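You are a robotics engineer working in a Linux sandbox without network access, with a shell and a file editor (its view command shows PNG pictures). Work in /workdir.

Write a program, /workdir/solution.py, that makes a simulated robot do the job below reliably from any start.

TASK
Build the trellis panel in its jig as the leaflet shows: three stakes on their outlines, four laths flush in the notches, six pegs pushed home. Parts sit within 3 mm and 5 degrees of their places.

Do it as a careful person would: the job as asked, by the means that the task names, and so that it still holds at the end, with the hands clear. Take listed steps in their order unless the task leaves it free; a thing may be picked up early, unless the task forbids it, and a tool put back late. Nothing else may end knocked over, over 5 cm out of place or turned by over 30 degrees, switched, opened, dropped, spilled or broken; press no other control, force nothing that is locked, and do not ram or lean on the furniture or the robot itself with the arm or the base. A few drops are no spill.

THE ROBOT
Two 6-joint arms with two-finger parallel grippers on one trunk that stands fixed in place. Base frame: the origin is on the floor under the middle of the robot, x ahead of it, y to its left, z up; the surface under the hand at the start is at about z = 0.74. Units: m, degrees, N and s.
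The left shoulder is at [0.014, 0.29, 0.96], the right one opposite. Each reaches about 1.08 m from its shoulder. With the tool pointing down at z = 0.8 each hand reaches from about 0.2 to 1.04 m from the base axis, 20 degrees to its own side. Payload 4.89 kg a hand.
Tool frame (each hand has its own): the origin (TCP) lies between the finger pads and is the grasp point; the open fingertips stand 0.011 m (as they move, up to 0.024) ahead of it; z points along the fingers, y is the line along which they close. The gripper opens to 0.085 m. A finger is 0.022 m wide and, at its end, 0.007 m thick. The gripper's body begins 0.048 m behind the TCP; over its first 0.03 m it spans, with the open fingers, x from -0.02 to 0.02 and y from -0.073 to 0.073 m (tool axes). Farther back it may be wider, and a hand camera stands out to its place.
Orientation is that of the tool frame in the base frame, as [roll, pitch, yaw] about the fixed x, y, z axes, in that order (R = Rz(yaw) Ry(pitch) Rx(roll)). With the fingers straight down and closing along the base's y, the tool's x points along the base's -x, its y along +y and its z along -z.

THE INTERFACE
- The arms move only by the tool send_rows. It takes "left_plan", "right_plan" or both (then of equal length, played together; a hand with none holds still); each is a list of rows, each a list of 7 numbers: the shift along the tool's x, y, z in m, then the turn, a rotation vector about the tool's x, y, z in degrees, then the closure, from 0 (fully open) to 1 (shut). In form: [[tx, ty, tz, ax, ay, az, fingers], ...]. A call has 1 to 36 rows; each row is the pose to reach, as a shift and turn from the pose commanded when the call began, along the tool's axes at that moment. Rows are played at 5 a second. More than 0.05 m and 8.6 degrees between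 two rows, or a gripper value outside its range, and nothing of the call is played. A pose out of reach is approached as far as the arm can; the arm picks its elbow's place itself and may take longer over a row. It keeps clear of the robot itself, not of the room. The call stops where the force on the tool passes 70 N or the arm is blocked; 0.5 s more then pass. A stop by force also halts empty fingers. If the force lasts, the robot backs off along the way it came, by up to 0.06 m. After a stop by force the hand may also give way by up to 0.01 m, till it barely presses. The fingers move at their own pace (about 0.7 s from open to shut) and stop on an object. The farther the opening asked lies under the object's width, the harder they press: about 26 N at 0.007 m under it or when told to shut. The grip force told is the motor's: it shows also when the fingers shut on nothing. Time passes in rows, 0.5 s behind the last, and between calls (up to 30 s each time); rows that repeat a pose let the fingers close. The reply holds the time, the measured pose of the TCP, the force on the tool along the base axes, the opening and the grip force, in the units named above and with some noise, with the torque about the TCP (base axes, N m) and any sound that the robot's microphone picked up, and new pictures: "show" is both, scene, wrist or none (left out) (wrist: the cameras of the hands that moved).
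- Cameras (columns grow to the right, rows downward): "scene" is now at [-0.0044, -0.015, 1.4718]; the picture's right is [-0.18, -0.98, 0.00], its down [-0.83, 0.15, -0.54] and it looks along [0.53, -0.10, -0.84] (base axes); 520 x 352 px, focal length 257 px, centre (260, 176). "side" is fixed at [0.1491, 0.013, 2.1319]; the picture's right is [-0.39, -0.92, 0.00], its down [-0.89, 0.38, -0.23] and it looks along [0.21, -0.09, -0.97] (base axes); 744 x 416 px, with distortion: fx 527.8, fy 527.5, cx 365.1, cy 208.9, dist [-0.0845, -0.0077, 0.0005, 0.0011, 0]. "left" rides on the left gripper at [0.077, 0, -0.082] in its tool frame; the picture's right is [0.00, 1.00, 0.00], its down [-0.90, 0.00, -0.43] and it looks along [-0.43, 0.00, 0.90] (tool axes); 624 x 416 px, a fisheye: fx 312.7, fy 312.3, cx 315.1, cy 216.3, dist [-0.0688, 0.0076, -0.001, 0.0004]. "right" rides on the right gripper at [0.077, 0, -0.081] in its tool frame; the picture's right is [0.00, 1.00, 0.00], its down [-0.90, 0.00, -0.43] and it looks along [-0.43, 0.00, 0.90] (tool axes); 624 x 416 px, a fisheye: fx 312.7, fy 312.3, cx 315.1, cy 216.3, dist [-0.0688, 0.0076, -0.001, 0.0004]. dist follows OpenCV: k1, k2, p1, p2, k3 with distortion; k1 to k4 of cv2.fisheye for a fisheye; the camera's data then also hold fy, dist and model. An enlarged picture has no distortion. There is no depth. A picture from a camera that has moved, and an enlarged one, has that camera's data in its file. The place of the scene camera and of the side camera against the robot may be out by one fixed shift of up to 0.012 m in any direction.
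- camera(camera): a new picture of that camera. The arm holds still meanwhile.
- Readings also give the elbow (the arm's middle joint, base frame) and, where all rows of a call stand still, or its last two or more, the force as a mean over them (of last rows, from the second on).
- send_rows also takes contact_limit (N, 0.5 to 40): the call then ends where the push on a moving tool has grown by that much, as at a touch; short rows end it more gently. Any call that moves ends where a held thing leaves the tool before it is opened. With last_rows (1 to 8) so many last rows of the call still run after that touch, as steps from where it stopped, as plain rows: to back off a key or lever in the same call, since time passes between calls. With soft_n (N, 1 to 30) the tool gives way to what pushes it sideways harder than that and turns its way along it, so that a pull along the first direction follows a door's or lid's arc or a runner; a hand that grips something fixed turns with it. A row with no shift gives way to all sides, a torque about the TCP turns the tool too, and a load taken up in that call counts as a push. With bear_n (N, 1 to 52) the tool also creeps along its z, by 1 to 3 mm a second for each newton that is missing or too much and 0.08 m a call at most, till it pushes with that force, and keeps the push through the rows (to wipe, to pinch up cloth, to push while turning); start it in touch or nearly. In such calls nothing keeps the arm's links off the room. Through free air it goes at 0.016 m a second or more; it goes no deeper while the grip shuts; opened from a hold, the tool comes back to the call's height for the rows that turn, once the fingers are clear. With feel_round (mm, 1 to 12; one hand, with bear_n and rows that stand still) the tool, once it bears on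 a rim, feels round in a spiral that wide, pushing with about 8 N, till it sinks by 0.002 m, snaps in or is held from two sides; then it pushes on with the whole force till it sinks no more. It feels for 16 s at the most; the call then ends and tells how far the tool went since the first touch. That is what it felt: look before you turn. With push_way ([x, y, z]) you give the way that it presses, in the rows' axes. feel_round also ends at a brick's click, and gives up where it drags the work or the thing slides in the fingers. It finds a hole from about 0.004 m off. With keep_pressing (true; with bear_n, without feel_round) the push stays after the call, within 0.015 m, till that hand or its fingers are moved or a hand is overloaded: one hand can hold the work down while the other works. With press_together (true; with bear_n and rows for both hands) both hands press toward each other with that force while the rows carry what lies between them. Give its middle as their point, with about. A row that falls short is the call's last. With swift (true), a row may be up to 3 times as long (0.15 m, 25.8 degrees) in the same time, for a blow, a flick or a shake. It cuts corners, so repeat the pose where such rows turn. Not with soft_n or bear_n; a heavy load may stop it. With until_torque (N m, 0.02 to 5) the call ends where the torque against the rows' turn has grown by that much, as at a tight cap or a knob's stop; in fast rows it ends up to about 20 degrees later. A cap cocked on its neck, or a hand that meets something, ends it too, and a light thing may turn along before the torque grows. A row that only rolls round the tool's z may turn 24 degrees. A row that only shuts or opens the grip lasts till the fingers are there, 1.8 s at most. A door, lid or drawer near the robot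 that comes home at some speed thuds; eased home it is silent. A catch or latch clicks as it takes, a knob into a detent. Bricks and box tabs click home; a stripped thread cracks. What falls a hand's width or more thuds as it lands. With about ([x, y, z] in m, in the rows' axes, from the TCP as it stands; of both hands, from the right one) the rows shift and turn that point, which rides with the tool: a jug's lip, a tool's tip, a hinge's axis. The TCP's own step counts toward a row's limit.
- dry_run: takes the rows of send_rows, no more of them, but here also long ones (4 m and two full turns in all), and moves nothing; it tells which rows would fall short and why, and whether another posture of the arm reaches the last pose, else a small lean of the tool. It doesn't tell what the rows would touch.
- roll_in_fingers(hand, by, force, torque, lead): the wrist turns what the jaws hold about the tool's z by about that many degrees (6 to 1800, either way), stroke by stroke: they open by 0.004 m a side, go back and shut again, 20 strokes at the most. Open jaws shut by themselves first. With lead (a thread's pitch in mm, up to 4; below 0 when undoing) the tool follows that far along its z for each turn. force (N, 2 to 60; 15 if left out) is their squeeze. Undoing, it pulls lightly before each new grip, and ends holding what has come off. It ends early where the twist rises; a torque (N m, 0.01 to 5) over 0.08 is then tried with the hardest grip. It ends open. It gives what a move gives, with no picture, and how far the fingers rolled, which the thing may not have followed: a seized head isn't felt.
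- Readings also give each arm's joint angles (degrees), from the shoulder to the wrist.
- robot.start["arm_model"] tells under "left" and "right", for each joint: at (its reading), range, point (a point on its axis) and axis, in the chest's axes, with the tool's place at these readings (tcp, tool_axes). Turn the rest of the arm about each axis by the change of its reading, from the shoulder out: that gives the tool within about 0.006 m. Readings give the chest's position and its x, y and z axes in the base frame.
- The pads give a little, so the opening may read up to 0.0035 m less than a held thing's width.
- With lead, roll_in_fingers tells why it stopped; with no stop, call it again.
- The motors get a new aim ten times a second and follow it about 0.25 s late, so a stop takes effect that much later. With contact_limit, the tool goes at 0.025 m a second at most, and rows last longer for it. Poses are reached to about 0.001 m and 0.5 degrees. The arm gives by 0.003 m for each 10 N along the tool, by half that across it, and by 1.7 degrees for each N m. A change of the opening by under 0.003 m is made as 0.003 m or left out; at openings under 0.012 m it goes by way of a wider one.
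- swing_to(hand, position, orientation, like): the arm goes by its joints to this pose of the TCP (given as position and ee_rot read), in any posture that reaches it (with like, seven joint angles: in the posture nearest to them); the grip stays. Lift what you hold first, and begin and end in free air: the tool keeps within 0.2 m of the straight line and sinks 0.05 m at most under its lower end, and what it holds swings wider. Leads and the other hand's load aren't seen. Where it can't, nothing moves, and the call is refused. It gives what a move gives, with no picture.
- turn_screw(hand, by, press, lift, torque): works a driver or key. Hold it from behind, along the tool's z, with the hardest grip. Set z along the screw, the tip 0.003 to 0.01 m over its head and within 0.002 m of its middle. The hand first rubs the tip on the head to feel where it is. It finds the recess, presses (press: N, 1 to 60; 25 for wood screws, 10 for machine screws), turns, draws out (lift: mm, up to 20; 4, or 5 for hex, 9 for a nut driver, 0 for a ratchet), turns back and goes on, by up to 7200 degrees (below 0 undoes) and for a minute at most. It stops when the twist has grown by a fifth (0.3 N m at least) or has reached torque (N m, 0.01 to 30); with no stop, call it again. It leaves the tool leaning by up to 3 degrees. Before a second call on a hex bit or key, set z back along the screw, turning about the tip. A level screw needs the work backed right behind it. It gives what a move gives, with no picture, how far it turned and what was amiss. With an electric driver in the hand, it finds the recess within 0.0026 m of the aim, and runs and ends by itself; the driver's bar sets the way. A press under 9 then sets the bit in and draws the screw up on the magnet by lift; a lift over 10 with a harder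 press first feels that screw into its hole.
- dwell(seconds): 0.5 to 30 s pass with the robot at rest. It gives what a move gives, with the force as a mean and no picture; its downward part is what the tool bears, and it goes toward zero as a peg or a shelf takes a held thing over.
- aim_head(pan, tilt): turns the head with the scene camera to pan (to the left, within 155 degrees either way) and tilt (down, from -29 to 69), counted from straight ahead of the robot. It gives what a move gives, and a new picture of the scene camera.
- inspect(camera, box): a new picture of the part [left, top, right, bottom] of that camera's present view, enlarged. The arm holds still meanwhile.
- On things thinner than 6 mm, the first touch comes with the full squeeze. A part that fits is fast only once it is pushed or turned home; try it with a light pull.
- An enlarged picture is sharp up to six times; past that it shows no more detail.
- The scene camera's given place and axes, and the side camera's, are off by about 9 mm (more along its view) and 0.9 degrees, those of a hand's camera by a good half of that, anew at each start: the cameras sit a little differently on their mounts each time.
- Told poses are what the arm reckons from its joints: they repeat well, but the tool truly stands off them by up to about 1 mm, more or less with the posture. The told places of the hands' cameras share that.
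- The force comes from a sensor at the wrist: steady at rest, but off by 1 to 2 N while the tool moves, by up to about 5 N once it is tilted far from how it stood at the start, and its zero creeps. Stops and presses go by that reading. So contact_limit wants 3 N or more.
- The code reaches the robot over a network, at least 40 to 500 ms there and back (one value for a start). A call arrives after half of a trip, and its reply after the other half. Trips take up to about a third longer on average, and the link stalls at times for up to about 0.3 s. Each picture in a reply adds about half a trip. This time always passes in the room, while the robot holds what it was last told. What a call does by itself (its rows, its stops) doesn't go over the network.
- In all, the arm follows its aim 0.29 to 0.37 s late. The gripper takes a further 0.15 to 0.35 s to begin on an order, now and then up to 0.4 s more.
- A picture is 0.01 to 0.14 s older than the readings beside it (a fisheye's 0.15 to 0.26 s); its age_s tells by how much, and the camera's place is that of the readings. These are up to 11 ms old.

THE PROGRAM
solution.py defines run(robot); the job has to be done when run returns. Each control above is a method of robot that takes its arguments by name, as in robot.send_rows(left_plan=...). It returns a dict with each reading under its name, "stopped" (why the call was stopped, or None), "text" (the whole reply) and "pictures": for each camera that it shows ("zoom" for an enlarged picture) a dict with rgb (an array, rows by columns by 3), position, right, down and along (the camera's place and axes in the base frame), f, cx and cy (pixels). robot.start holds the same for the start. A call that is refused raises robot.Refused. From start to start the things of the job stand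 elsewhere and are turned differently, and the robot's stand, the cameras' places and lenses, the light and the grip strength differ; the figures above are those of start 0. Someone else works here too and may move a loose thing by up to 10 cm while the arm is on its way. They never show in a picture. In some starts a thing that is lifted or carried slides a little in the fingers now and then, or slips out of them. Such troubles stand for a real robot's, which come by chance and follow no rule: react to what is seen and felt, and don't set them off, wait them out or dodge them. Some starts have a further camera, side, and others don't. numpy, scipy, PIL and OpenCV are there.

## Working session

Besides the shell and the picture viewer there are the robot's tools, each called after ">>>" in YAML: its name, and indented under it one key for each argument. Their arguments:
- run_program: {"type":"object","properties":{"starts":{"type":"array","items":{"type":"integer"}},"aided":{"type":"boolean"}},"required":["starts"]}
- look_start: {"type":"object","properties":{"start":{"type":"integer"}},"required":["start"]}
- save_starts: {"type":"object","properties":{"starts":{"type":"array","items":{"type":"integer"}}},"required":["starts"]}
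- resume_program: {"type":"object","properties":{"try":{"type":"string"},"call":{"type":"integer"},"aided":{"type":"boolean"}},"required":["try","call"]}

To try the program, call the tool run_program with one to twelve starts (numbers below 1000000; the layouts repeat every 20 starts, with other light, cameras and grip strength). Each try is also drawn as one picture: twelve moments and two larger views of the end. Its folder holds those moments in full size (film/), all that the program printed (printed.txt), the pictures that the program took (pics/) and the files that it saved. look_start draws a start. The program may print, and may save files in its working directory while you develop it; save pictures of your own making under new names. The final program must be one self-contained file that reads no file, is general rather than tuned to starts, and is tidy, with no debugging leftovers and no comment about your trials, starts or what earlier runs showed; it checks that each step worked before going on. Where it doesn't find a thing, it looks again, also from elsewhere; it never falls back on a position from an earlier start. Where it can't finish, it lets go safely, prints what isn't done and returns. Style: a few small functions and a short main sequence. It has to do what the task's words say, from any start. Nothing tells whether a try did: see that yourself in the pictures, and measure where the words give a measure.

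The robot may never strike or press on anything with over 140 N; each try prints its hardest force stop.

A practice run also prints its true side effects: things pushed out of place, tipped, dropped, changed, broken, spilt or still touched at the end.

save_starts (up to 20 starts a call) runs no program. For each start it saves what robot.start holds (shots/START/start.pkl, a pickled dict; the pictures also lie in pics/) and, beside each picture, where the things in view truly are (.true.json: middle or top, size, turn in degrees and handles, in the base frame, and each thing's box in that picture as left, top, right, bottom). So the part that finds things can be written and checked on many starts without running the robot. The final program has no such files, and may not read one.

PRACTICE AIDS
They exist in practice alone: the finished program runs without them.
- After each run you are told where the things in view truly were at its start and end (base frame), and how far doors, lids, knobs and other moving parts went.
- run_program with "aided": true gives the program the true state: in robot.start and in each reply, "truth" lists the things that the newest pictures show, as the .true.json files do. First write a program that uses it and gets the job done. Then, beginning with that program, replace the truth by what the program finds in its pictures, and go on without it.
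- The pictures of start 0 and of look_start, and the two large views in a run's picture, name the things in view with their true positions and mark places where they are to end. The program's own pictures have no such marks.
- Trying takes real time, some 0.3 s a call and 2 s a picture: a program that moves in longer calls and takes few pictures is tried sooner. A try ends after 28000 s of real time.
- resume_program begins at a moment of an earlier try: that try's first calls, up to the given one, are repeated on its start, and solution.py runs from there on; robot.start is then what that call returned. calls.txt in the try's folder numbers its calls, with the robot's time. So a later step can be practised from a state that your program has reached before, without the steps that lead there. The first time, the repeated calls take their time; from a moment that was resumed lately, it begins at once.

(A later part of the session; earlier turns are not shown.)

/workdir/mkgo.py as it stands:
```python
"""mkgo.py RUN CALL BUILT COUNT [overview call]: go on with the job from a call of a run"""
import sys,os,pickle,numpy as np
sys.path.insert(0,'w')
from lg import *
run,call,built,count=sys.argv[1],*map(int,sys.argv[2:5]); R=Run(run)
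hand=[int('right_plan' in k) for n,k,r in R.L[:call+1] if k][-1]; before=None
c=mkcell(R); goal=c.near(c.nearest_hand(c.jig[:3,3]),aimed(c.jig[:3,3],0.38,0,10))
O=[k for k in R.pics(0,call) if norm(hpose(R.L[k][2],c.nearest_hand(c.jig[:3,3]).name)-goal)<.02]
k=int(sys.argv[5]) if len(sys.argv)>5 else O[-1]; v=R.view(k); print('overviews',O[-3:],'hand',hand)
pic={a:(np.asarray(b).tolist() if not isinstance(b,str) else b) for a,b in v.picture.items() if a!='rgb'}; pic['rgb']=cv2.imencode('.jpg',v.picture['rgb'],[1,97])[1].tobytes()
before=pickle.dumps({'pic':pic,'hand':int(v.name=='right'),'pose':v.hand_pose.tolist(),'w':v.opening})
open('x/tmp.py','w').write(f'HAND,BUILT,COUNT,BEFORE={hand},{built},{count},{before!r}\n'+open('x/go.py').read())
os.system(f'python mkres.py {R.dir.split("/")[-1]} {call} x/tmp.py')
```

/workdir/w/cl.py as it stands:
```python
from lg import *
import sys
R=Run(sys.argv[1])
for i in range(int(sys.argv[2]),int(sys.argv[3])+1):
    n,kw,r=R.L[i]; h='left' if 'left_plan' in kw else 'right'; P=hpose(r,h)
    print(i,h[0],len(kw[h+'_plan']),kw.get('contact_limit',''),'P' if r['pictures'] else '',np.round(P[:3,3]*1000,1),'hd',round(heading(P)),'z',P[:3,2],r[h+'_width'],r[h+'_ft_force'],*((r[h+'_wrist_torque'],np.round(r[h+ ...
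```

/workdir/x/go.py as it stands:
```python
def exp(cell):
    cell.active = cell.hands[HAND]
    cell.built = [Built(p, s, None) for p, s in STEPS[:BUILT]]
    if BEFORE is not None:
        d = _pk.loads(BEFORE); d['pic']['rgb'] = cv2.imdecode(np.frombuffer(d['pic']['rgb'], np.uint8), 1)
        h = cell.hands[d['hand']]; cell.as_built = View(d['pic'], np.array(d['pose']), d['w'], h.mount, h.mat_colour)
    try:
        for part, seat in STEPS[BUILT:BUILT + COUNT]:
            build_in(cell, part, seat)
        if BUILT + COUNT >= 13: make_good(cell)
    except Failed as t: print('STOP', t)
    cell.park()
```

>>> resume_program:
  try: "041_start120"
  call: 534

```text
start 120: the program ran to its end; ended at 1293 s after 83 calls; force stops 0; side effects: none; picture: runs/042_start120/film.png
truly, at the start (base frame, m): notched stake middle [0.318, -0.296, 0.748], turned -93.0 degrees; notched stake middle [0.377, -0.177, 0.748], turned -88.0 degrees; notched stake middle [0.42, -0.13, 0.748], turned -90.0 degrees; drilled lath middle [0.655, 0.068, 0.748], turned 115.0 degrees; long lath middle [0.409, 0.095, 0.748], turned 0.0 degrees; long lath middle [0.62, 0.218, 0.748], turned -163.0 degrees; drilled lath middle [0.396, 0.178, 0.748], turned -30.0 degrees; wooden peg middle [0.538, -0.52, 0.754], turned 171.0 degrees; wooden peg middle [0.626, -0.476, 0.754], turned 158.0 degrees; wooden peg middle [0.612, -0.385, 0.754], turned 80.0 degrees; wooden peg middle [0.371, -0.442, 0.754], turned 69.0 degrees; wooden peg middle [0.399, -0.39, 0.754], turned 31.0 degrees; wooden peg middle [0.532, -0.37, 0.754], turned -31.0 degrees; peg holder middle [0.515, -0.44, 0.751], turned -90.0 degrees; leaflet middle [0.858, -0.119, 0.873], turned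 -88.0 degrees
truly, at the end (base frame, m): notched stake middle [0.488, -0.14, 0.76], turned -90.0 degrees; notched stake middle [0.548, -0.14, 0.76], turned -90.0 degrees; notched stake middle [0.608, -0.14, 0.76], turned -90.0 degrees; drilled lath middle [0.548, -0.29, 0.76], turned 180.0 degrees; long lath middle [0.409, 0.095, 0.748], turned 0.0 degrees; long lath middle [0.62, 0.218, 0.748], turned -163.0 degrees; drilled lath middle [0.548, -0.065, 0.76], turned 180.0 degrees; wooden peg middle [0.538, -0.52, 0.754], turned 171.0 degrees; wooden peg middle [0.626, -0.476, 0.754], turned 158.0 degrees; wooden peg middle [0.612, -0.385, 0.754], turned 80.0 degrees; wooden peg middle [0.371, -0.442, 0.754], turned 69.0 degrees; wooden peg middle [0.399, -0.39, 0.754], turned 31.0 degrees; wooden peg middle [0.532, -0.37, 0.754], turned -31.0 degrees; short side board middle [0.565, 0.696, 0.77], turned 0.0 degrees; short side board middle [0.565, 0.742, 0.77], turned 0.0 degrees; short side board middle [0.565, 0.788, 0.77], turned 0.0 degrees
```

```bash
cd /workdir && cut -c1-150 runs/042_start120/notes.txt; python mkgo.py 041_start125 166 2 1
```

```text
9 examined drilled lath [492.74 -56.83 748.  ] [500.78 -64.02 769.17] 178.239 [0.   0.05 1.  ] 30 0.819
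13 plans aside:1.7,left,178,1.00,0.036
17 hover 0.902
23 grip -0.204 0.025 42.6
40 examined drilled lath [379.98 -65.74 748.  ] [378.35 -67.1  747.96] 117.269 [0. 0. 1.] 0 0.817
40 plans direct:0.3,right,-63,1.00,0.032
44 hover 1.0
50 grip -0.497 0.02 42.5
55 in hand [ 0.05 -0.03  0.59] [ 0.    0.15 -0.23] 0.911 5 5
60 lowered [-0.25  0.16  0.62]
71 pressed 8 0.79 0.5
80 pressed 8 0.99 0.7
83 end 1292.8
overviews [53, 110] hand 1
```

>>> resume_program:
  try: "041_start125"
  call: 166

```text
start 125: the program ran to its end; ended at 553 s after 77 calls; force stops 0; side effects: none; picture: runs/043_start125/film.png
truly, at the start (base frame, m): notched stake middle [0.464, -0.14, 0.748], turned -95.0 degrees; notched stake middle [0.549, -0.187, 0.748], turned -88.0 degrees; notched stake middle [0.599, -0.134, 0.748], turned -90.0 degrees; drilled lath middle [0.653, 0.152, 0.748], turned 3.0 degrees; long lath middle [0.583, 0.079, 0.748], turned 3.0 degrees; long lath middle [0.789, 0.221, 0.748], turned 6.0 degrees; drilled lath middle [0.545, 0.283, 0.748], turned 41.0 degrees; wooden peg middle [0.636, -0.354, 0.754], turned -164.0 degrees; wooden peg middle [0.782, -0.504, 0.754], turned 102.0 degrees; wooden peg middle [0.761, -0.351, 0.754], turned 49.0 degrees; wooden peg middle [0.832, -0.132, 0.754], turned 43.0 degrees; wooden peg middle [0.522, -0.433, 0.754], turned 11.0 degrees; wooden peg middle [0.621, -0.562, 0.754], turned 148.0 degrees; peg holder middle [0.665, -0.44, 0.751], turned -90.0 degrees
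truly, at the end (base frame, m): notched stake middle [0.698, -0.14, 0.76], turned -90.0 degrees; notched stake middle [0.758, -0.14, 0.76], turned -90.0 degrees; notched stake middle [0.638, -0.14, 0.76], turned -90.0 degrees; drilled lath middle [0.653, 0.152, 0.748], turned 3.0 degrees; long lath middle [0.583, 0.079, 0.748], turned 3.0 degrees; long lath middle [0.789, 0.221, 0.748], turned 6.0 degrees; drilled lath middle [0.545, 0.283, 0.748], turned 41.0 degrees; wooden peg middle [0.636, -0.354, 0.754], turned -164.0 degrees; wooden peg middle [0.782, -0.504, 0.754], turned 102.0 degrees; wooden peg middle [0.761, -0.351, 0.754], turned 49.0 degrees; wooden peg middle [0.832, -0.132, 0.754], turned 43.0 degrees; wooden peg middle [0.522, -0.433, 0.754], turned 11.0 degrees; wooden peg middle [0.621, -0.562, 0.754], turned 148.0 degrees; grooved post middle [0.508, 0.735, 0.811], turned 0.0 degrees; grooved post middle [0.582, 0.735, 0.811], turned 90.0 degrees; post holder middle [0.545, 0.775, 0.754], turned -90.0 degrees
```

```bash
cd /workdir && cut -c1-150 runs/043_start125/notes.txt; cd w; python cl.py 043_start125 14 26 | cut -c1-130
```

```text
10 examined stake [ 600.18 -135.66  748.  ] [ 599.63 -133.91  747.77] 89.977 [ 0. -0.  1.] 0 0.671
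13 plans
20 drag [-21.65 -12.5    0.  ] -0.0
33 examined stake [ 580.22 -149.13  748.  ] [ 578.01 -146.11  747.89] 90.499 [ 0. -0.  1.] 0 0.803
33 plans direct:0.7,left,-90,1.00,0.032
38 hover 0.995
44 grip -0.075 0.02 44.0
49 in hand [-0.88 -0.42  0.75] [ 0.   -0.26 -0.08] 0.946 6 12
54 lowered [-0.3  -0.09 -0.39]
65 pressed 8 0.056 1.2
74 pressed 8 -0.242 1.2
77 end 553.4
14 l 7   [ 591.8 -171.8  822.1] hd 0 z [ 0. -0.  1.] 0.0853 [0.0, 0.4, -0.2] 
15 l 1   [ 591.6 -170.9  808.3] hd 0 z [-0.01  0.    1.  ] 0.0853 [-0.2, 0.7, 0.4] 
16 l 3   [ 591.5 -171.5  808.5] hd 0 z [-0.01  0.    1.  ] 0.0 [-0.1, 1.1, 0.0] 
17 l 3   [ 591.2 -171.4  794. ] hd 0 z [0. 0. 1.] 0.0 [-0.1, 0.9, 0.4] 
18 l 3   [ 591.  -171.5  794.1] hd 0 z [-0.01  0.    1.  ] 0.0 [-0.1, 0.6, 0.1] 
19 l 3   [ 592.2 -171.3  794.2] hd 0 z [0. 0. 1.] 0.0 [-0.5, 0.5, 0.4] 
20 l 3   [ 592.1 -171.3  794.2] hd 0 z [ 0. -0.  1.] 0.0 [-0.1, 0.6, 0.2] 
21 l 13 4  [ 591.1 -171.8  780.3] hd 0 z [-0.  0.  1.] 0.0 [-0.6, 0.6, 0.9] row 13 
22 l 9   [ 570.4 -184.2  780.2] hd 0 z [-0.01  0.    1.  ] 0.0 [2.1, 1.2, 5.7] 
23 l 3   [ 569.4 -184.1  801.8] hd 0 z [-0.01  0.    1.  ] 0.0 [-0.2, 0.8, -0.3] 
24 l 2   [ 570.2 -184.   834.9] hd 0 z [-0.01  0.    1.  ] 0.0 [0.1, 0.7, -0.3] 
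25 l 22   [ 416.7  618.6 1082.3] hd 0 z [-0. -0.  1.] 0.0 [-0.1, 0.1, 0.3] 
26 r 15   [ 750.2 -142.8 1037.4] hd 0 z [ 0.17 -0.    0.98] 0.0853 [0.1, 0.3, 0.5] 
```

```bash
cd /workdir && sh mk.sh && wc solution.py src/*.py && cat src/a_geom.py src/b_view.py
```

```text
  1401   8332  67409 solution.py
    90    353   2690 src/a_geom.py
   250   1638  12994 src/b_view.py
   305   1924  14954 src/c_parts.py
   119    686   6010 src/d_hand.py
    34    198   1561 src/dev.py
    50    290   2486 src/dev2.py
   223   1318  11332 src/e_cell.py
   112    791   5870 src/f_plan.py
   268   1424  11998 src/g_job.py
  2852  16954 137304 total
"""Builds the trellis panel in its jig: three stakes, two drilled laths, two long laths, six pegs.

Poses are 4x4 matrices in the base frame, lengths are metres and angles degrees.
A hand's frame has its origin at the TCP, z up the fingers, y along their closing
line and x away from the hand's camera. A stake's or lath's frame is at its middle,
with x along it (toward a stake's point) and z up; a peg's is in its head, with -z along its shaft.
The jig's frame is at the middle of its plate's top, with x toward the stakes' points.
"""
import contextlib
import copy
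import functools
import itertools
from collections import namedtuple

import cv2
import numpy as np
from numpy.linalg import inv, norm
from scipy.ndimage import gaussian_filter, gaussian_filter1d, map_coordinates
from scipy.optimize import least_squares
from scipy.spatial import ConvexHull
from scipy.spatial.transform import Rotation

TABLE = 0.74
PLATE = 0.012
WIDE = 0.0853
ROWS = (-0.06, 0.0, 0.06)
NOTCHES = (-0.15, -0.075, 0.0, 0.075)
DRILLED = (-0.15, 0.075)
TOOL_AXES = np.diag([-1.0, 1.0, -1.0, 1.0])


class Failed(Exception):
    """A step could not be done."""


# ---------------------------------------------------------------- geometry

def pose(x=0.0, y=0.0, z=0.0, yaw=0.0, pitch=0.0, roll=0.0):
    return frame(Rotation.from_euler("xyz", [roll, pitch, yaw], degrees=True).as_matrix(), (x, y, z))


def frame(axes, origin):
    result = np.eye(4)
    result[:3, :3], result[:3, 3] = axes, origin
    return result


def nudge(step):
    """The pose made of a shift and a rotation vector in radians."""
    return frame(Rotation.from_rotvec(step[3:6]).as_matrix(), step[:3])


def offset(start, end):
    """The shift and the rotation vector from one pose to another, in the first one's axes."""
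    step = inv(start) @ end
    return step[:3, 3], Rotation.from_matrix(step[:3, :3]).as_rotvec(degrees=True)


def apply(place, points):
    return np.asarray(points, float) @ place[:3, :3].T + place[:3, 3]


def heading(place):
    return np.degrees(np.arctan2(-place[0, 1], place[1, 1]))


def wrap(angle):
    return (angle + 180) % 360 - 180


def unit(vectors):
    return vectors / (norm(vectors, axis=-1, keepdims=True) + 1e-12)


def lattice(xs, ys, zs):
    return np.stack(np.meshgrid(xs, ys, zs, indexing="ij"), -1).astype(float)


def circle(radius, z=0.0, count=20):
    turn = np.linspace(0, 2 * np.pi, count, endpoint=False)
    return np.c_[radius * np.cos(turn), radius * np.sin(turn), np.full(count, z)]


def highest(score):
    return np.unravel_index(score.argmax(), score.shape)


def ramp(value, low, high):
    return np.clip((value - low) / (high - low), 0, 1).astype(np.float32)


# ---------------------------------------------------------------- pictures

def told_place(picture):
    axes = np.column_stack([picture["right"], picture["down"], picture["along"]])
    return frame(Rotation.from_matrix(axes).as_matrix(), picture["position"])


class View:
    """A hand camera's picture, with its warmth, greenness and brightness measured against the mat's colour."""

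    def __init__(self, picture, hand_pose, opening, mount, mat_colour):
        self.picture, self.hand_pose, self.opening = picture, hand_pose, opening
        self.camera = hand_pose @ mount
        self.rgb = picture["rgb"].astype(np.float32)
        red, green, blue = np.moveaxis(np.log((self.rgb + 6) / (np.float32(mat_colour) + 6)), -1, 0)
        self.warmth, self.greenness, self.brightness = 2 * red - green - blue, 2 * green - red - blue, red
        self.mat = ramp(-abs(self.warmth), -0.36, -0.2) * ramp(-self.greenness, -0.36, -0.2)

    def project(self, points, camera=None):
        camera = self.camera if camera is None else camera
        lens = self.picture
        ray = (np.asarray(points) - camera[:3, 3]) @ camera[:3, :3]
        if lens.get("model") == "fisheye":
            aside = np.hypot(ray[..., 0], ray[..., 1]) + 1e-12
            angle = np.arctan2(aside, ray[..., 2])
            scale = angle * np.polyval([*lens["dist"][::-1], 1], angle ** 2) / aside
        else:
            scale = 1 / np.maximum(ray[..., 2], 1e-6)
        return ray[..., :2] * scale[..., None] * (lens["f"], lens.get("fy", lens["f"])) + (lens["cx"], lens["cy"])

    def sample(self, image, points):
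        """The values of a one-channel image at these points in space; zero outside it."""
        pixels = np.moveaxis(self.project(points), -1, 0)
        return map_coordinates(image, pixels[::-1], order=1, output=np.float32)

    def colours(self, points):
        return np.stack([self.sample(self.rgb[..., channel], points) for channel in range(3)], -1)

    def shows(self, points):
        """Whether these points are in the picture and not behind the hand's own fingers."""
        pixels = self.project(points)
        size = np.array(self.rgb.shape[1::-1])
        inside = np.all((pixels > 5) & (pixels < size - 6), -1)
        if self.picture.get("model") == "fisheye":
            inside &= norm(pixels - size / 2, axis=-1) < 0.47 * size[0]
        to_hand = inv(self.hand_pose)
        eye = apply(to_hand, self.camera[:3, 3])
        flat = flatten(apply(to_hand, points), eye)
        for solid in finger_solids(self.opening):
            inside &= ~within(ConvexHull(flatten(solid, eye)), flat)
        return inside


def flatten(points, eye):
    """Central projection from the eye onto a level plane below it."""
    return (points[..., :2] - eye[:2]) / np.maximum(eye[2] - points[..., 2:], 1e-3)


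def within(hull, flat):
    return np.all(flat @ hull.equations[:, :2].T + hull.equations[:, 2] < 0, -1)


def overhead(view, image, cell, height):
    """The image as a map of a level plane round the camera, and the map's points."""
    span = np.arange(-1.3 * (view.camera[2, 3] - TABLE), 1.3 * (view.camera[2, 3] - TABLE), cell)
    points = lattice(view.camera[0, 3] + span, view.camera[1, 3] + span, [height])[:, :, 0]
    return view.sample(image, points), points


def mean_of(region):
    return np.float32(region / region.sum())


def fingertip(opening):
    """How far the fingertips stand ahead of the TCP."""
    return 0.024 - (opening - 0.015) ** 2 / 0.38


def finger_solids(opening):
    """Corner points of the palm and of the two fingers' pads, backs and linkages."""
    tip, half = -fingertip(opening), opening / 2
    solids = [lattice((-0.02, 0.02), (-0.07, 0.07), (0.044, 0.07))]
    for side in (-1, 1):
        solids += [lattice((-0.012, 0.012), (side * half, side * (half + 0.009)), (tip - 0.001, tip + 0.04)),
                   lattice((-0.009, 0.009), (side * half, side * (half + 0.012)), (tip + 0.004, tip + 0.04)),
                   np.vstack([lattice((-0.015, 0.015), (side * half, side * (half + 0.03)), (tip + 0.034,)),
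                              lattice((-0.02, 0.02), (side * 0.005, side * 0.075), (0.05,))])]
    return [solid.reshape(-1, 3) for solid in solids]


def crosswise(view, points, along):
    """The pixels of points on a contour, and the directions from its left to its right there."""
    pixels = view.project(points)
    tangent = unit(view.project(points + 1e-4 * along) - pixels)
    return pixels, tangent[:, ::-1] * (-1, 1)


def profiles(image, pixels, across, steps):
    """The image's values across a contour, averaged a little along it."""
    track = pixels[:, None] + steps[:, None] * across[:, None]
    tangent = across[:, None, ::-1] * (1, -1)
    tracks = [np.moveaxis(track + k * tangent, -1, 0)[::-1] for k in (-1, 0, 1)]
    return np.mean([map_coordinates(image, track, order=1) for track in tracks], 0)


def nearest_peak(strength, clear, steps, reach):
    """Where each profile has its nearest strong peak, and whether it has one."""
    clear &= (abs(steps) <= reach) & (strength >= np.roll(strength, 1, 1)) & (strength >= np.roll(strength, -1, 1))
    rows = np.arange(len(strength))
    best = np.argmax(clear * np.sqrt(abs(strength)) / (1 + (steps / reach) ** 2), 1)
    before, peak, after = (strength[rows, best + k] for k in (-1, 0, 1))
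    shift = steps[best] + 0.25 * np.clip((before - after) / (2 * (before - 2 * peak + after) - 1e-9), -1, 1)
    return shift[:, None], clear[rows, best]


def find_lines(view, points, along, reach):
    """Searches across a contour for a thin dark line. Gives the pixels found, the way searched and the hits."""
    pixels, across = crosswise(view, points, along)
    steps = np.arange(-reach - 4, reach + 4.01, 0.25)
    profile = profiles(view.brightness, pixels, across, steps)
    sides = np.array([np.roll(profile, 12, 1), np.roll(profile, -12, 1)])
    clear = (sides.min(0) - profile > 0.05) & (np.ptp(sides, axis=0) < 0.3) & (sides.min(0) > 0.15)
    shift, hits = nearest_peak(gaussian_filter1d(profile, 3, order=2), clear, steps, reach)
    return pixels + shift * across, across, hits


def find_edges(view, points, along, reach, contrast):
    """Like find_lines, for an edge where the contrast image falls; it lies where the two colours mix evenly."""
    pixels, across = crosswise(view, points, along)
    steps = np.arange(-reach - 4, reach + 4.01, 0.25)
    fall = -12 * gaussian_filter1d(profiles(contrast, pixels, across, steps), 3.5, order=1)
    shift, hits = nearest_peak(fall, fall > 0.08, steps, reach)
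    pixels = pixels + shift * across
    for half in (2.5, 2.0):
        steps = np.linspace(-half, half, 12)
        colours = np.dstack([profiles(view.rgb[..., channel], pixels, across, steps) for channel in range(3)])
        colours -= colours[:, -1:]
        share = (colours * colours[:, :1]).sum(-1) / ((colours[:, :1] ** 2).sum(-1) + 1e-6)
        pixels = pixels + (np.clip(share, 0, 1).mean(1, keepdims=True) - 0.5) * 2.2 * half * across
    return pixels, across, hits


# ---------------------------------------------------------------- the jig

def jig_height(points):
    """The height of the bare jig, or of the table beside it, at points in the jig's frame."""
    u, v = points[..., 0], abs(points[..., 1])
    stops = abs(abs(u) - 0.19) < 0.009
    guides = ((abs(u - 0.12) < 0.009) | (abs(u + 0.114) < 0.009)) & (abs((v + 0.03) % 0.06 - 0.03) > 0.0105)
    plate = np.where((abs(u) < 0.204) & (v < 0.087), 0.0, -PLATE)
    return np.where((stops | guides) & (v < 0.082), 0.008, plate)


def jig_outlines():
    """Points on the three printed outlines, and the lines' directions there."""
    lines = []
    for v in ROWS:
        lines.append(((-0.1783, v - 0.007), (-0.1783, v + 0.007), 10))
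        for side in (-0.01, 0.01):
            lines += [((-0.172, v + side), (-0.135, v + side), 6), ((-0.095, v + side), (0.1, v + side), 20),
                      ((0.1442, v + 0.9 * side), (0.1683, v + 0.3 * side), 10)]
    points = np.vstack([np.linspace((*a, 0), (*b, 0), count) for a, b, count in lines])
    along = np.vstack([np.tile(unit(np.subtract((*b, 0), (*a, 0))), (count, 1)) for a, b, count in lines])
    return points, along


def spot_jig(view):
    """The jig's rough pose from its colours, and how well they match. It may seem higher or lower than it is."""
    patch = lattice(*[np.arange(-0.24, 0.24, 0.004)] * 2, [0])[:, :, 0]
    colours = np.float32([(70, 100, 140), (210, 210, 210), (80, 130, 90)])
    results = []
    for height in TABLE + PLATE + np.arange(-0.024, 0.025, 0.008):
        ground = lattice(np.arange(0.2, 1.1, 0.004), np.arange(-0.7, 0.7, 0.004), [height])[:, :, 0]
        image = view.colours(ground)
        for yaw in range(50, 131, 2):
            local = apply(pose(yaw=-yaw), patch)
            rows, columns = np.nonzero((abs(local[..., 0]) < 0.216) & (abs(local[..., 1]) < 0.099))
            local = local[rows.min():rows.max() + 1, columns.min():columns.max() + 1]
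            template = colours[np.sign(jig_height(local)).astype(int) + 1]
            match = cv2.matchTemplate(image, template, cv2.TM_CCOEFF_NORMED)
            results.append((pose(*ground[highest(match)] - patch[rows.min(), columns.min()], yaw), match.max()))
    return max(results, key=lambda result: result[1])


def align_outlines(view, jig):
    """Shifts a rough pose of the jig to where most of its outlines fall on dark lines."""
    dark_lines = cv2.morphologyEx(view.brightness, cv2.MORPH_BLACKHAT, np.ones((7, 7), np.uint8))
    dark_lines = cv2.GaussianBlur(ramp(dark_lines, 0.05, 0.25), (0, 0), 1)
    points = jig_outlines()[0][::2]
    shifts = lattice(np.arange(-0.021, 0.022, 0.003), np.arange(-0.018, 0.0181, 0.001),
                     np.arange(-0.018, 0.019, 0.006)).reshape(-1, 1, 3)
    results = []
    for yaw in np.arange(-3, 3.1, 0.75):
        match = view.sample(dark_lines, apply(jig @ pose(yaw=yaw), points + shifts)).mean(1)
        results.append((jig @ pose(yaw=yaw) @ pose(*shifts[match.argmax(), 0]), match.max()))
    return max(results, key=lambda result: result[1])


def calibrate(views, mount):
    """Finds the camera's true mount and the jig's pose together, from the outlines in several views."""
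    points, along = jig_outlines()
    rough = spot_jig(views[0])[0]
    first = max((align_outlines(views[0], rough @ pose(yaw=yaw)) for yaw in (0, 180)), key=lambda found: found[1])[0]
    step, edges = np.zeros(12), {}

    def errors(step):
        places = apply(first @ nudge(step[:6]), points)
        gaps = [((view.project(places, view.hand_pose @ mount @ nudge(step[6:])) - found) * across).sum(1)[good]
                for view, (found, across, good) in edges.items()]
        return np.concatenate([*gaps, 1e4 * step[3:5], 100 * step[6:9], 50 * step[9:]])

    for new, reach in [([view], 5) for view in views] + [(views, 4), (views, 2)]:
        for view in new:
            view.camera = view.hand_pose @ mount @ nudge(step[6:])
            jig = first @ nudge(step[:6])
            jig = jig if view in edges else align_outlines(view, jig)[0]
            edges[view] = find_lines(view, apply(jig, points), along @ jig[:3, :3].T, reach)
        loss = "soft_l1" if reach > 4 else "cauchy"
        step = least_squares(errors, step, loss=loss, f_scale=0.5, x_scale=1e-3, max_nfev=40).x
    quality = np.sum(abs(errors(step)) < 1) / (len(points) * len(views))
    return mount @ nudge(step[6:]), first @ nudge(step[:6]), quality


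def mat_colour(view, jig):
    """The colour of the mat round the jig."""
    sides = lattice(np.arange(-0.3, 0.3, 0.01), (-0.11, -0.1, 0.1, 0.11, 0.12), [-PLATE])
    ends = lattice((-0.25, -0.23, 0.23, 0.25), np.arange(-0.1, 0.1, 0.01), [-PLATE])
    ground = apply(jig, np.vstack([sides.reshape(-1, 3), ends.reshape(-1, 3)]))
    colours = view.colours(ground[view.shows(ground)])
    blueness = colours[:, 2] / (colours[:, 0] + 10)
    return np.median(colours[blueness >= np.median(blueness)], 0)


def spot_leaflet(view, jig):
    """The middle of the foot of the leaflet that stands behind the jig, with x pointing back."""
    paper = ramp(view.warmth, 0.2, 0.4) * ramp(view.brightness, 0.05, 0.3)
    image, points = overhead(view, paper, 0.004, TABLE)
    image[~view.shows(points)] = 0.5
    image[jig_height(0.9 * apply(inv(jig), points)) >= 0] = 0
    behind = (points[..., 0] > jig[0, 3] + 0.08) & (abs(points[..., 1] - jig[1, 3]) < 0.25)
    patch = lattice(*[0.004 * np.arange(-64, 65)] * 2, [0])[:, :, 0]
    results = []
    for yaw in range(-30, 31, 2):
        back, aside, _ = np.moveaxis(apply(pose(yaw=-yaw), patch), -1, 0)
        face = (abs(back - 0.012) < 0.012) & (abs(aside) < 0.21)
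        surround = ~face & (abs(back) < 0.024) & (abs(aside) < 0.25)
        score = behind * cv2.filter2D(image, -1, mean_of(face) - mean_of(surround))
        results.append((pose(*points[highest(score)], yaw), score.max()))
    return max(results, key=lambda result: result[1])[0]
```

```bash
cd /workdir && cat src/c_parts.py
```

```text
# ---------------------------------------------------------------- the parts

ON_BENCH = (0.01, 0.01, 0.0002, 0.1, 0.1, 5)


def block(start, end, bottom=-0.008, top=0.008):
    """Corner points of a length of stick; its edges are chamfered, except where it is cut."""
    low, high = 0.001 * (bottom < 0), 0.0025 * (top > 0)
    return np.array([(x, side * (0.01 - inset), z) for x in (start, end) for side in (-1, 1)
                     for inset, z in ((low, bottom), (0, bottom + low), (0, top - high), (high, top))])


def between(places, length):
    """The stretches of a stick that notches at these places leave whole."""
    cuts = [-length / 2, *(place + side * 0.0104 for place in places for side in (-1, 1)), length / 2]
    return list(zip(cuts[::2], cuts[1::2]))


class Part:
    """A kind of part. Its shape is a list of convex pieces."""

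    def __init__(self, name, pieces, roll=0):
        self.name, self.pieces, self.roll = name, pieces, roll
        self.corners = np.vstack(pieces)
        self.extent = self.corners.max(0)

    def marks(self, eye):
        """Points on edges that show within the silhouette, and the edges' directions."""
        return np.empty((0, 3)), np.empty((0, 3))

    def shows_at(self, view, place):
        """Whether each stretch of the part's top would fall on the part's colour."""
        length, width, height = self.extent - (0.003, 0.003, 0.002)
        top = lattice(np.linspace(-length, length, 40), np.linspace(-width, width, 5), [height])
        likeness = view.sample(self.likeness(view), apply(place, top))
        return all(stretch.mean() > 0.7 for stretch in np.array_split(likeness, int(length / 0.013) + 1))


class Stick(Part):
    """A stake or lath."""

    width, depth, viewing_distance, twists = 0.02, 0.008, 0.27, (0,)
    play_in_hand = (0.005, 0.001, 0.001, 0.1, 1, 0.5)

    @property
    def half(self):
        return self.extent[0]

    def contrast(self, view):
        return view.warmth

    def rolled(self, roll):
        """The kind that stands for this one when it is rolled about its length."""
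        kind = copy.copy(self)
        rise = -self.depth - apply(pose(roll=roll), self.corners)[:, 2].min()
        Part.__init__(kind, self.name, [apply(pose(z=rise, roll=roll), piece) for piece in self.pieces], roll)
        return kind

    def spot(self, view, weight):
        """Rough poses of what may be such sticks, with scores."""
        image, points = overhead(view, self.likeness(view), 0.003, TABLE + 0.014)
        image *= weight(view, points)
        count = int(self.half / 0.003) + 9
        patch = lattice(*[0.003 * np.arange(-count, count + 1)] * 2, [0])[:, :, 0]
        yaws, scores = np.arange(0, 180, 2.5), []
        for yaw in yaws:
            along, across, _ = np.moveaxis(abs(apply(pose(yaw=-yaw), patch)), -1, 0)
            body, ends = along < self.half, abs(along - self.half - 0.013) < 0.009
            kernel = (mean_of(body & (across < 0.008)) - 0.7 * mean_of(body & (abs(across - 0.02) < 0.004))
                      - 0.4 * mean_of(ends & (across < 0.008)))
            scores.append(cv2.filter2D(image, -1, kernel))
        best, turn = np.max(scores, 0), yaws[np.argmax(scores, 0)]
        return [(pose(*points[cell][:2], TABLE + 0.008, turn[cell]), best[cell]) for cell in peaks(best, 0.6, 11)]

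    def middle_line(self, views, rough):
        """The pose near a rough one whose two halves stand out best, in all views, from what lies beside them."""
        halves, section = [], (np.arange(-0.021, 0.021, 0.0015), np.arange(0, 0.04, 0.0015))
        for side in (-1, 1):
            space, ridge = apply(rough, lattice(side * self.half * np.linspace(0.3, 0.9, 12), *section)), 0
            for view in views:
                across = unit(np.cross(space - view.camera[:3, 3], rough[:3, 0]))
                values = [view.sample(self.contrast(view), space + k * across) for k in (-0.005, 0.005, -0.016, 0.016)]
                ridge += ramp(np.minimum(*values[:2]) - np.maximum(*values[2:]), 0, 0.3).mean(0)
            halves.append(space.mean(0)[highest(gaussian_filter(ridge, 1.5))])
        x, y, z = unit(halves[1] - halves[0])
        return pose(*np.mean(halves, 0), *np.degrees([np.arctan2(y, x), -np.arcsin(z)]))

    def guesses(self, views, rough):
        """Kinds with poses to start a fit from and their freedom: flat on the bench, or resting on something."""
        shifts = [pose(x, 0, 0, yaw) for x in (0, -0.012, 0.012) for yaw in (0, 180)]
        for roll in (0, 90, -90, 180):
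            yield self.rolled(roll), [rough @ shift for shift in shifts], ON_BENCH
        line = self.middle_line(views, rough)
        for roll in (0, 90, -90, 180, 30, -30, 60, -60, 120, -120, 150, -150):
            yield self.rolled(roll), [line @ shift for shift in shifts], (0.01, 0.01, 0.01, 3, 5, 5)

    def keys(self, points):
        """The groups of contour points that all have to match: the whole, the notches and each end."""
        along = points[:, 0]
        notches = abs(along[:, None] - self.notches).min(1) < 0.0105
        return [abs(along) < 1, notches, along > self.half - self.point, along < 0.001 - self.half]

    def grips(self, place):
        """Poses of the hand that would take the stick where it lies, with their costs.

        A stick that lies rolled isn't taken at a notch, where a finger could wedge.
        """
        return [(place @ pose(way * along, 0, 0.019, 90 - 90 * way), 40 * abs(along - self.hold))
                for way in (1, -1) for along in self.hold + 0.0075 * np.arange(-8, 6)
                if along > 0.012 - self.half and (not self.roll or abs(way * along - self.notches).min() > 0.004)]


class Stake(Stick):
    notches, point = NOTCHES, 0.03
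    hold, turns, press_points = -0.0375, (0,), (-0.1125, 0.1125)

    def __init__(self):
        blocks = [block(start, min(end, 0.14)) for start, end in between(NOTCHES, 0.36)]
        taper = ((0.1525, 0.0075), (0.18, 0.002))
        point = [(x, y, z) for x, half in taper for y in (-half, half) for z in (-0.008, 0.008)]
        super().__init__("stake", [block(-0.18, 0.14, top=0), np.vstack([block(0.139, 0.14), point]), *blocks])

    def marks(self, eye):
        """The top edges of those walls of the notches that face away from the eye."""
        points = lattice(np.ravel(between(NOTCHES, 0.36))[1:-1], np.linspace(-0.005, 0.005, 6), [0.008]).reshape(-1, 3)
        ways = np.repeat([(0, 1, 0), (0, -1, 0)] * 4, 6, 0)
        shown = (ways[:, 1] * (points[:, 0] - eye[0]) > 0) & (self.roll == 0)
        return points[shown], ways[shown]

    def likeness(self, view):
        return ramp(view.warmth, 0.9, 1.2) * ramp(view.brightness, -0.1, 0.3)


class Lath(Stick):
    notches, point = ROWS, 0.001
    hold, turns, press_points = -0.03, (0, 180), (-0.06, 0.06)

    def __init__(self, name, length):
        blocks = [block(start, end) for start, end in between(ROWS, length)]
        super().__init__(name, [block(-length / 2, length / 2, bottom=0), *blocks])

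    def contrast(self, view):
        return np.minimum(view.warmth, 2.05 - view.warmth)

    def likeness(self, view):
        unstained = ramp(2 * view.greenness - view.warmth, -1.35, -1.15)
        return unstained * ramp(view.warmth, 0.2, 0.4) * ramp(view.brightness, 0, 0.3)


class Peg(Part):
    width, depth, viewing_distance, twists = 0.014, 0.014, 0.17, (0, -40, 40)
    hold, turns, press_points = 0, range(0, 360, 15), (0,)
    play_in_hand = (0.001, 0.001, 0.001, 3, 3, 1)

    def __init__(self):
        head = [circle(0.0068, -0.0062), circle(0.0068, 0.0042), circle(0.0042, 0.0069)]
        shaft = [circle(0.0038, -0.0062), circle(0.0038, -0.018), circle(0.0022, -0.0209)]
        super().__init__("peg", [np.vstack(head), np.vstack(shaft)])

    def contrast(self, view):
        return view.warmth - 0.5 * view.brightness

    def likeness(self, view):
        return ramp(view.warmth, 0.45, 0.75) * ramp(-view.brightness, -0.55, -0.3)

    def spot(self, view, weight):
        image, points = overhead(view, self.likeness(view), 0.0015, TABLE + 0.014)
        image *= weight(view, points)
        radius = norm(lattice(*[0.0015 * np.arange(-14, 15)] * 2, [0])[:, :, 0], axis=-1)
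        score = cv2.filter2D(image, -1, mean_of(radius < 0.0068) - 1.3 * mean_of(abs(radius - 0.017) < 0.004))
        return [(pose(*points[cell]), score[cell]) for cell in peaks(score, 0.55, 9)]

    def guesses(self, views, rough):
        """The head is where all views show a peg's colour. The peg stands on the bench, or points any way."""
        span = np.arange(-0.03, 0.03, 0.0015)
        space = lattice(rough[0, 3] + span, rough[1, 3] + span, TABLE + 0.03 + span)
        solid = np.min([view.sample(self.likeness(view), space) for view in views], 0)
        score = gaussian_filter(solid, 2.5, mode="constant") - 6 * norm((space - rough[:3, 3])[..., :2], axis=-1)
        head = space[highest(score)]
        yield self, [pose(*head[:2], TABLE + 0.021)], ON_BENCH
        leans = [(0, 0), (0, 180), *itertools.product(range(0, 360, 45), (35, 90))]
        yield self, [pose(*head, yaw, pitch) @ pose(z=0.001) for yaw, pitch in leans], (0.01, 0.01, 0.01, 12, 12, 1)

    def keys(self, points):
        return [points[:, 2] > -0.007, points[:, 2] < -0.008]

    def grips(self, place):
        """A peg is taken by its head; where it lies hemmed in, it may be taken any way round."""
        head, axis = place[:3, 3], place[:3, 2]
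        bearing = np.degrees(np.arctan2(axis[1], axis[0]))
        if axis[2] > 0.99:
            stances = [(yaw, pitch, abs(pitch) / 10) for yaw in self.turns for pitch in (0, -20, 20)]
        else:
            stances = itertools.product((bearing, bearing + 180), (0, -15, 15, -30, 45, 58), [0])
        grips = [(pose(*head, yaw, pitch) @ pose(-along, 0, 0.0185), cost + 60 * abs(along))
                 for yaw, pitch, cost in stances for along in (0, -0.0075, 0.0075)]
        if abs(axis[2]) < 0.3:
            stances = itertools.product(range(0, 360, 30), (0, -20, 20), (0, -0.004, 0.004, -0.008, 0.008))
            middle = head - 0.007 * axis
            grips += [(pose(*middle, yaw, pitch) @ pose(along, 0, 0.0185), 4 + abs(pitch) / 10 + 200 * abs(along))
                      for yaw, pitch, along in stances]
        return grips


class Hole(Part):
    """The mouth of a hole in a drilled lath, in the frame of the peg that belongs there."""

    def __init__(self):
        super().__init__("hole", [circle(0.0042, -0.006)])

    def contrast(self, view):
        return -view.brightness


STAKE, DRILLED_LATH, LONG_LATH = Stake(), Lath("drilled lath", 0.166), Lath("long lath", 0.21)
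PEG, HOLE = Peg(), Hole()
STEPS = [*((STAKE, pose(0, v, 0.008)) for v in ROWS),
         *((DRILLED_LATH, pose(u, 0, 0.008, 90)) for u in DRILLED),
         *((LONG_LATH, pose(u, 0, 0.008, 90)) for u in NOTCHES if u not in DRILLED),
         *((PEG, pose(u, v, 0.022)) for u in DRILLED for v in ROWS)]


def contour(part, place, view):
    """Points on the part's silhouette and on its notches' edges, with the part's wood to their left."""
    eye = view.camera[:3, 3]
    pieces = [apply(place, piece) for piece in part.pieces]
    hulls = [ConvexHull(flatten(piece, eye)) for piece in pieces]
    points, along = [], []
    for piece, hull in zip(pieces, hulls):
        ring = piece[hull.vertices]
        for start, end in zip(ring, np.roll(ring, -1, 0)):
            count = int(np.clip(norm(end - start) / 0.0025, 1, 40))
            points += [start + (k + 0.5) / count * (end - start) for k in range(count)]
            along += [unit(end - start)] * count
    points, along = np.array(points), np.array(along)
    beside = flatten(points + 0.0003 * unit(np.cross(along, eye - points)), eye)
    outer = ~np.any([within(hull, beside) for hull in hulls], 0)
    marks, ways = part.marks(apply(inv(place), eye))
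    points, along = np.vstack([points[outer], apply(place, marks)]), np.vstack([along[outer], ways @ place[:3, :3].T])
    shown = view.shows(points)
    return points[shown], along[shown]


def fit(part, views, place, freedom, reaches=(8, 4, 2.5)):
    """Moves a guessed pose onto the part's edges, mostly within the given freedom along and about its own axes.

    Gives the pose, the contour's points in the part's frame and which of them lie on an edge.
    """
    weights, step = 1 / np.r_[freedom[:3], np.radians(freedom[3:])], np.zeros(6)

    def gaps(step):
        return np.concatenate([((view.project(apply(place @ nudge(step), points)) - found) * across).sum(1)
                               for view, points, found, across, _ in edges])

    for reach in reaches:
        edges, current = [], place @ nudge(step)
        for view in views:
            points, along = contour(part, current, view)
            found = find_edges(view, points, along, reach, part.contrast(view))
            edges.append((view, apply(inv(current), points), *found))
        good = np.concatenate([edge[-1] for edge in edges])
        if not good.any():
            return current, np.zeros((1, 3)), np.zeros(1, bool)

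        def errors(step):
            gap = gaps(step)[good] * 5 / reach
            return np.r_[np.sign(gap) * np.sqrt(np.log1p(gap ** 2) * 12 * len(views) / len(good)), weights * step]

        step = least_squares(errors, step, x_scale=1e-3, max_nfev=25).x
    return place @ nudge(step), np.vstack([edge[1] for edge in edges]), good & (abs(gaps(step)) < 1.3)


def peaks(score, least, apart):
    """The cells of a map's local maxima."""
    around = cv2.dilate(score, np.ones((apart, apart), np.uint8))
    return [tuple(cell) for cell in np.argwhere((score > least) & (score >= around))]


def best_fit(part, views, guesses, freedom, whole=True):
    """The best of the fits from these guesses, and the share of its contour that matches where it matches least."""
    def rated(guess, reaches):
        place, points, hits = fit(part, views, guess, freedom, reaches)
        shares = [hits[group].mean() for group in part.keys(points) if group.any()] if whole else [hits.mean()]
        return place, min(shares), np.mean(shares)

    tried = sorted((rated(guess, (8, 4)) for guess in guesses), key=lambda result: -result[2])
    return max((rated(result[0], (6, 3, 2)) for result in tried[:3]), key=lambda result: result[2])[:2]


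def recognise(part, views, rough):
    """How a part lies near a rough pose: its kind, its pose and how well it matches.

    Plainer answers are preferred, and so are those that don't reach into the bench.
    """
    best = part, rough, 0
    for kind, guesses, freedom in part.guesses(views, rough):
        place, match = best_fit(kind, views, guesses, freedom)
        sunk = np.clip(TABLE - apply(place, kind.corners)[:, 2].min(), 0, 0.002)
        if match > best[2] + 0.1 + 100 * sunk:
            best = kind, place, match
        if best[2] > 0.75:
            break
    return best
```

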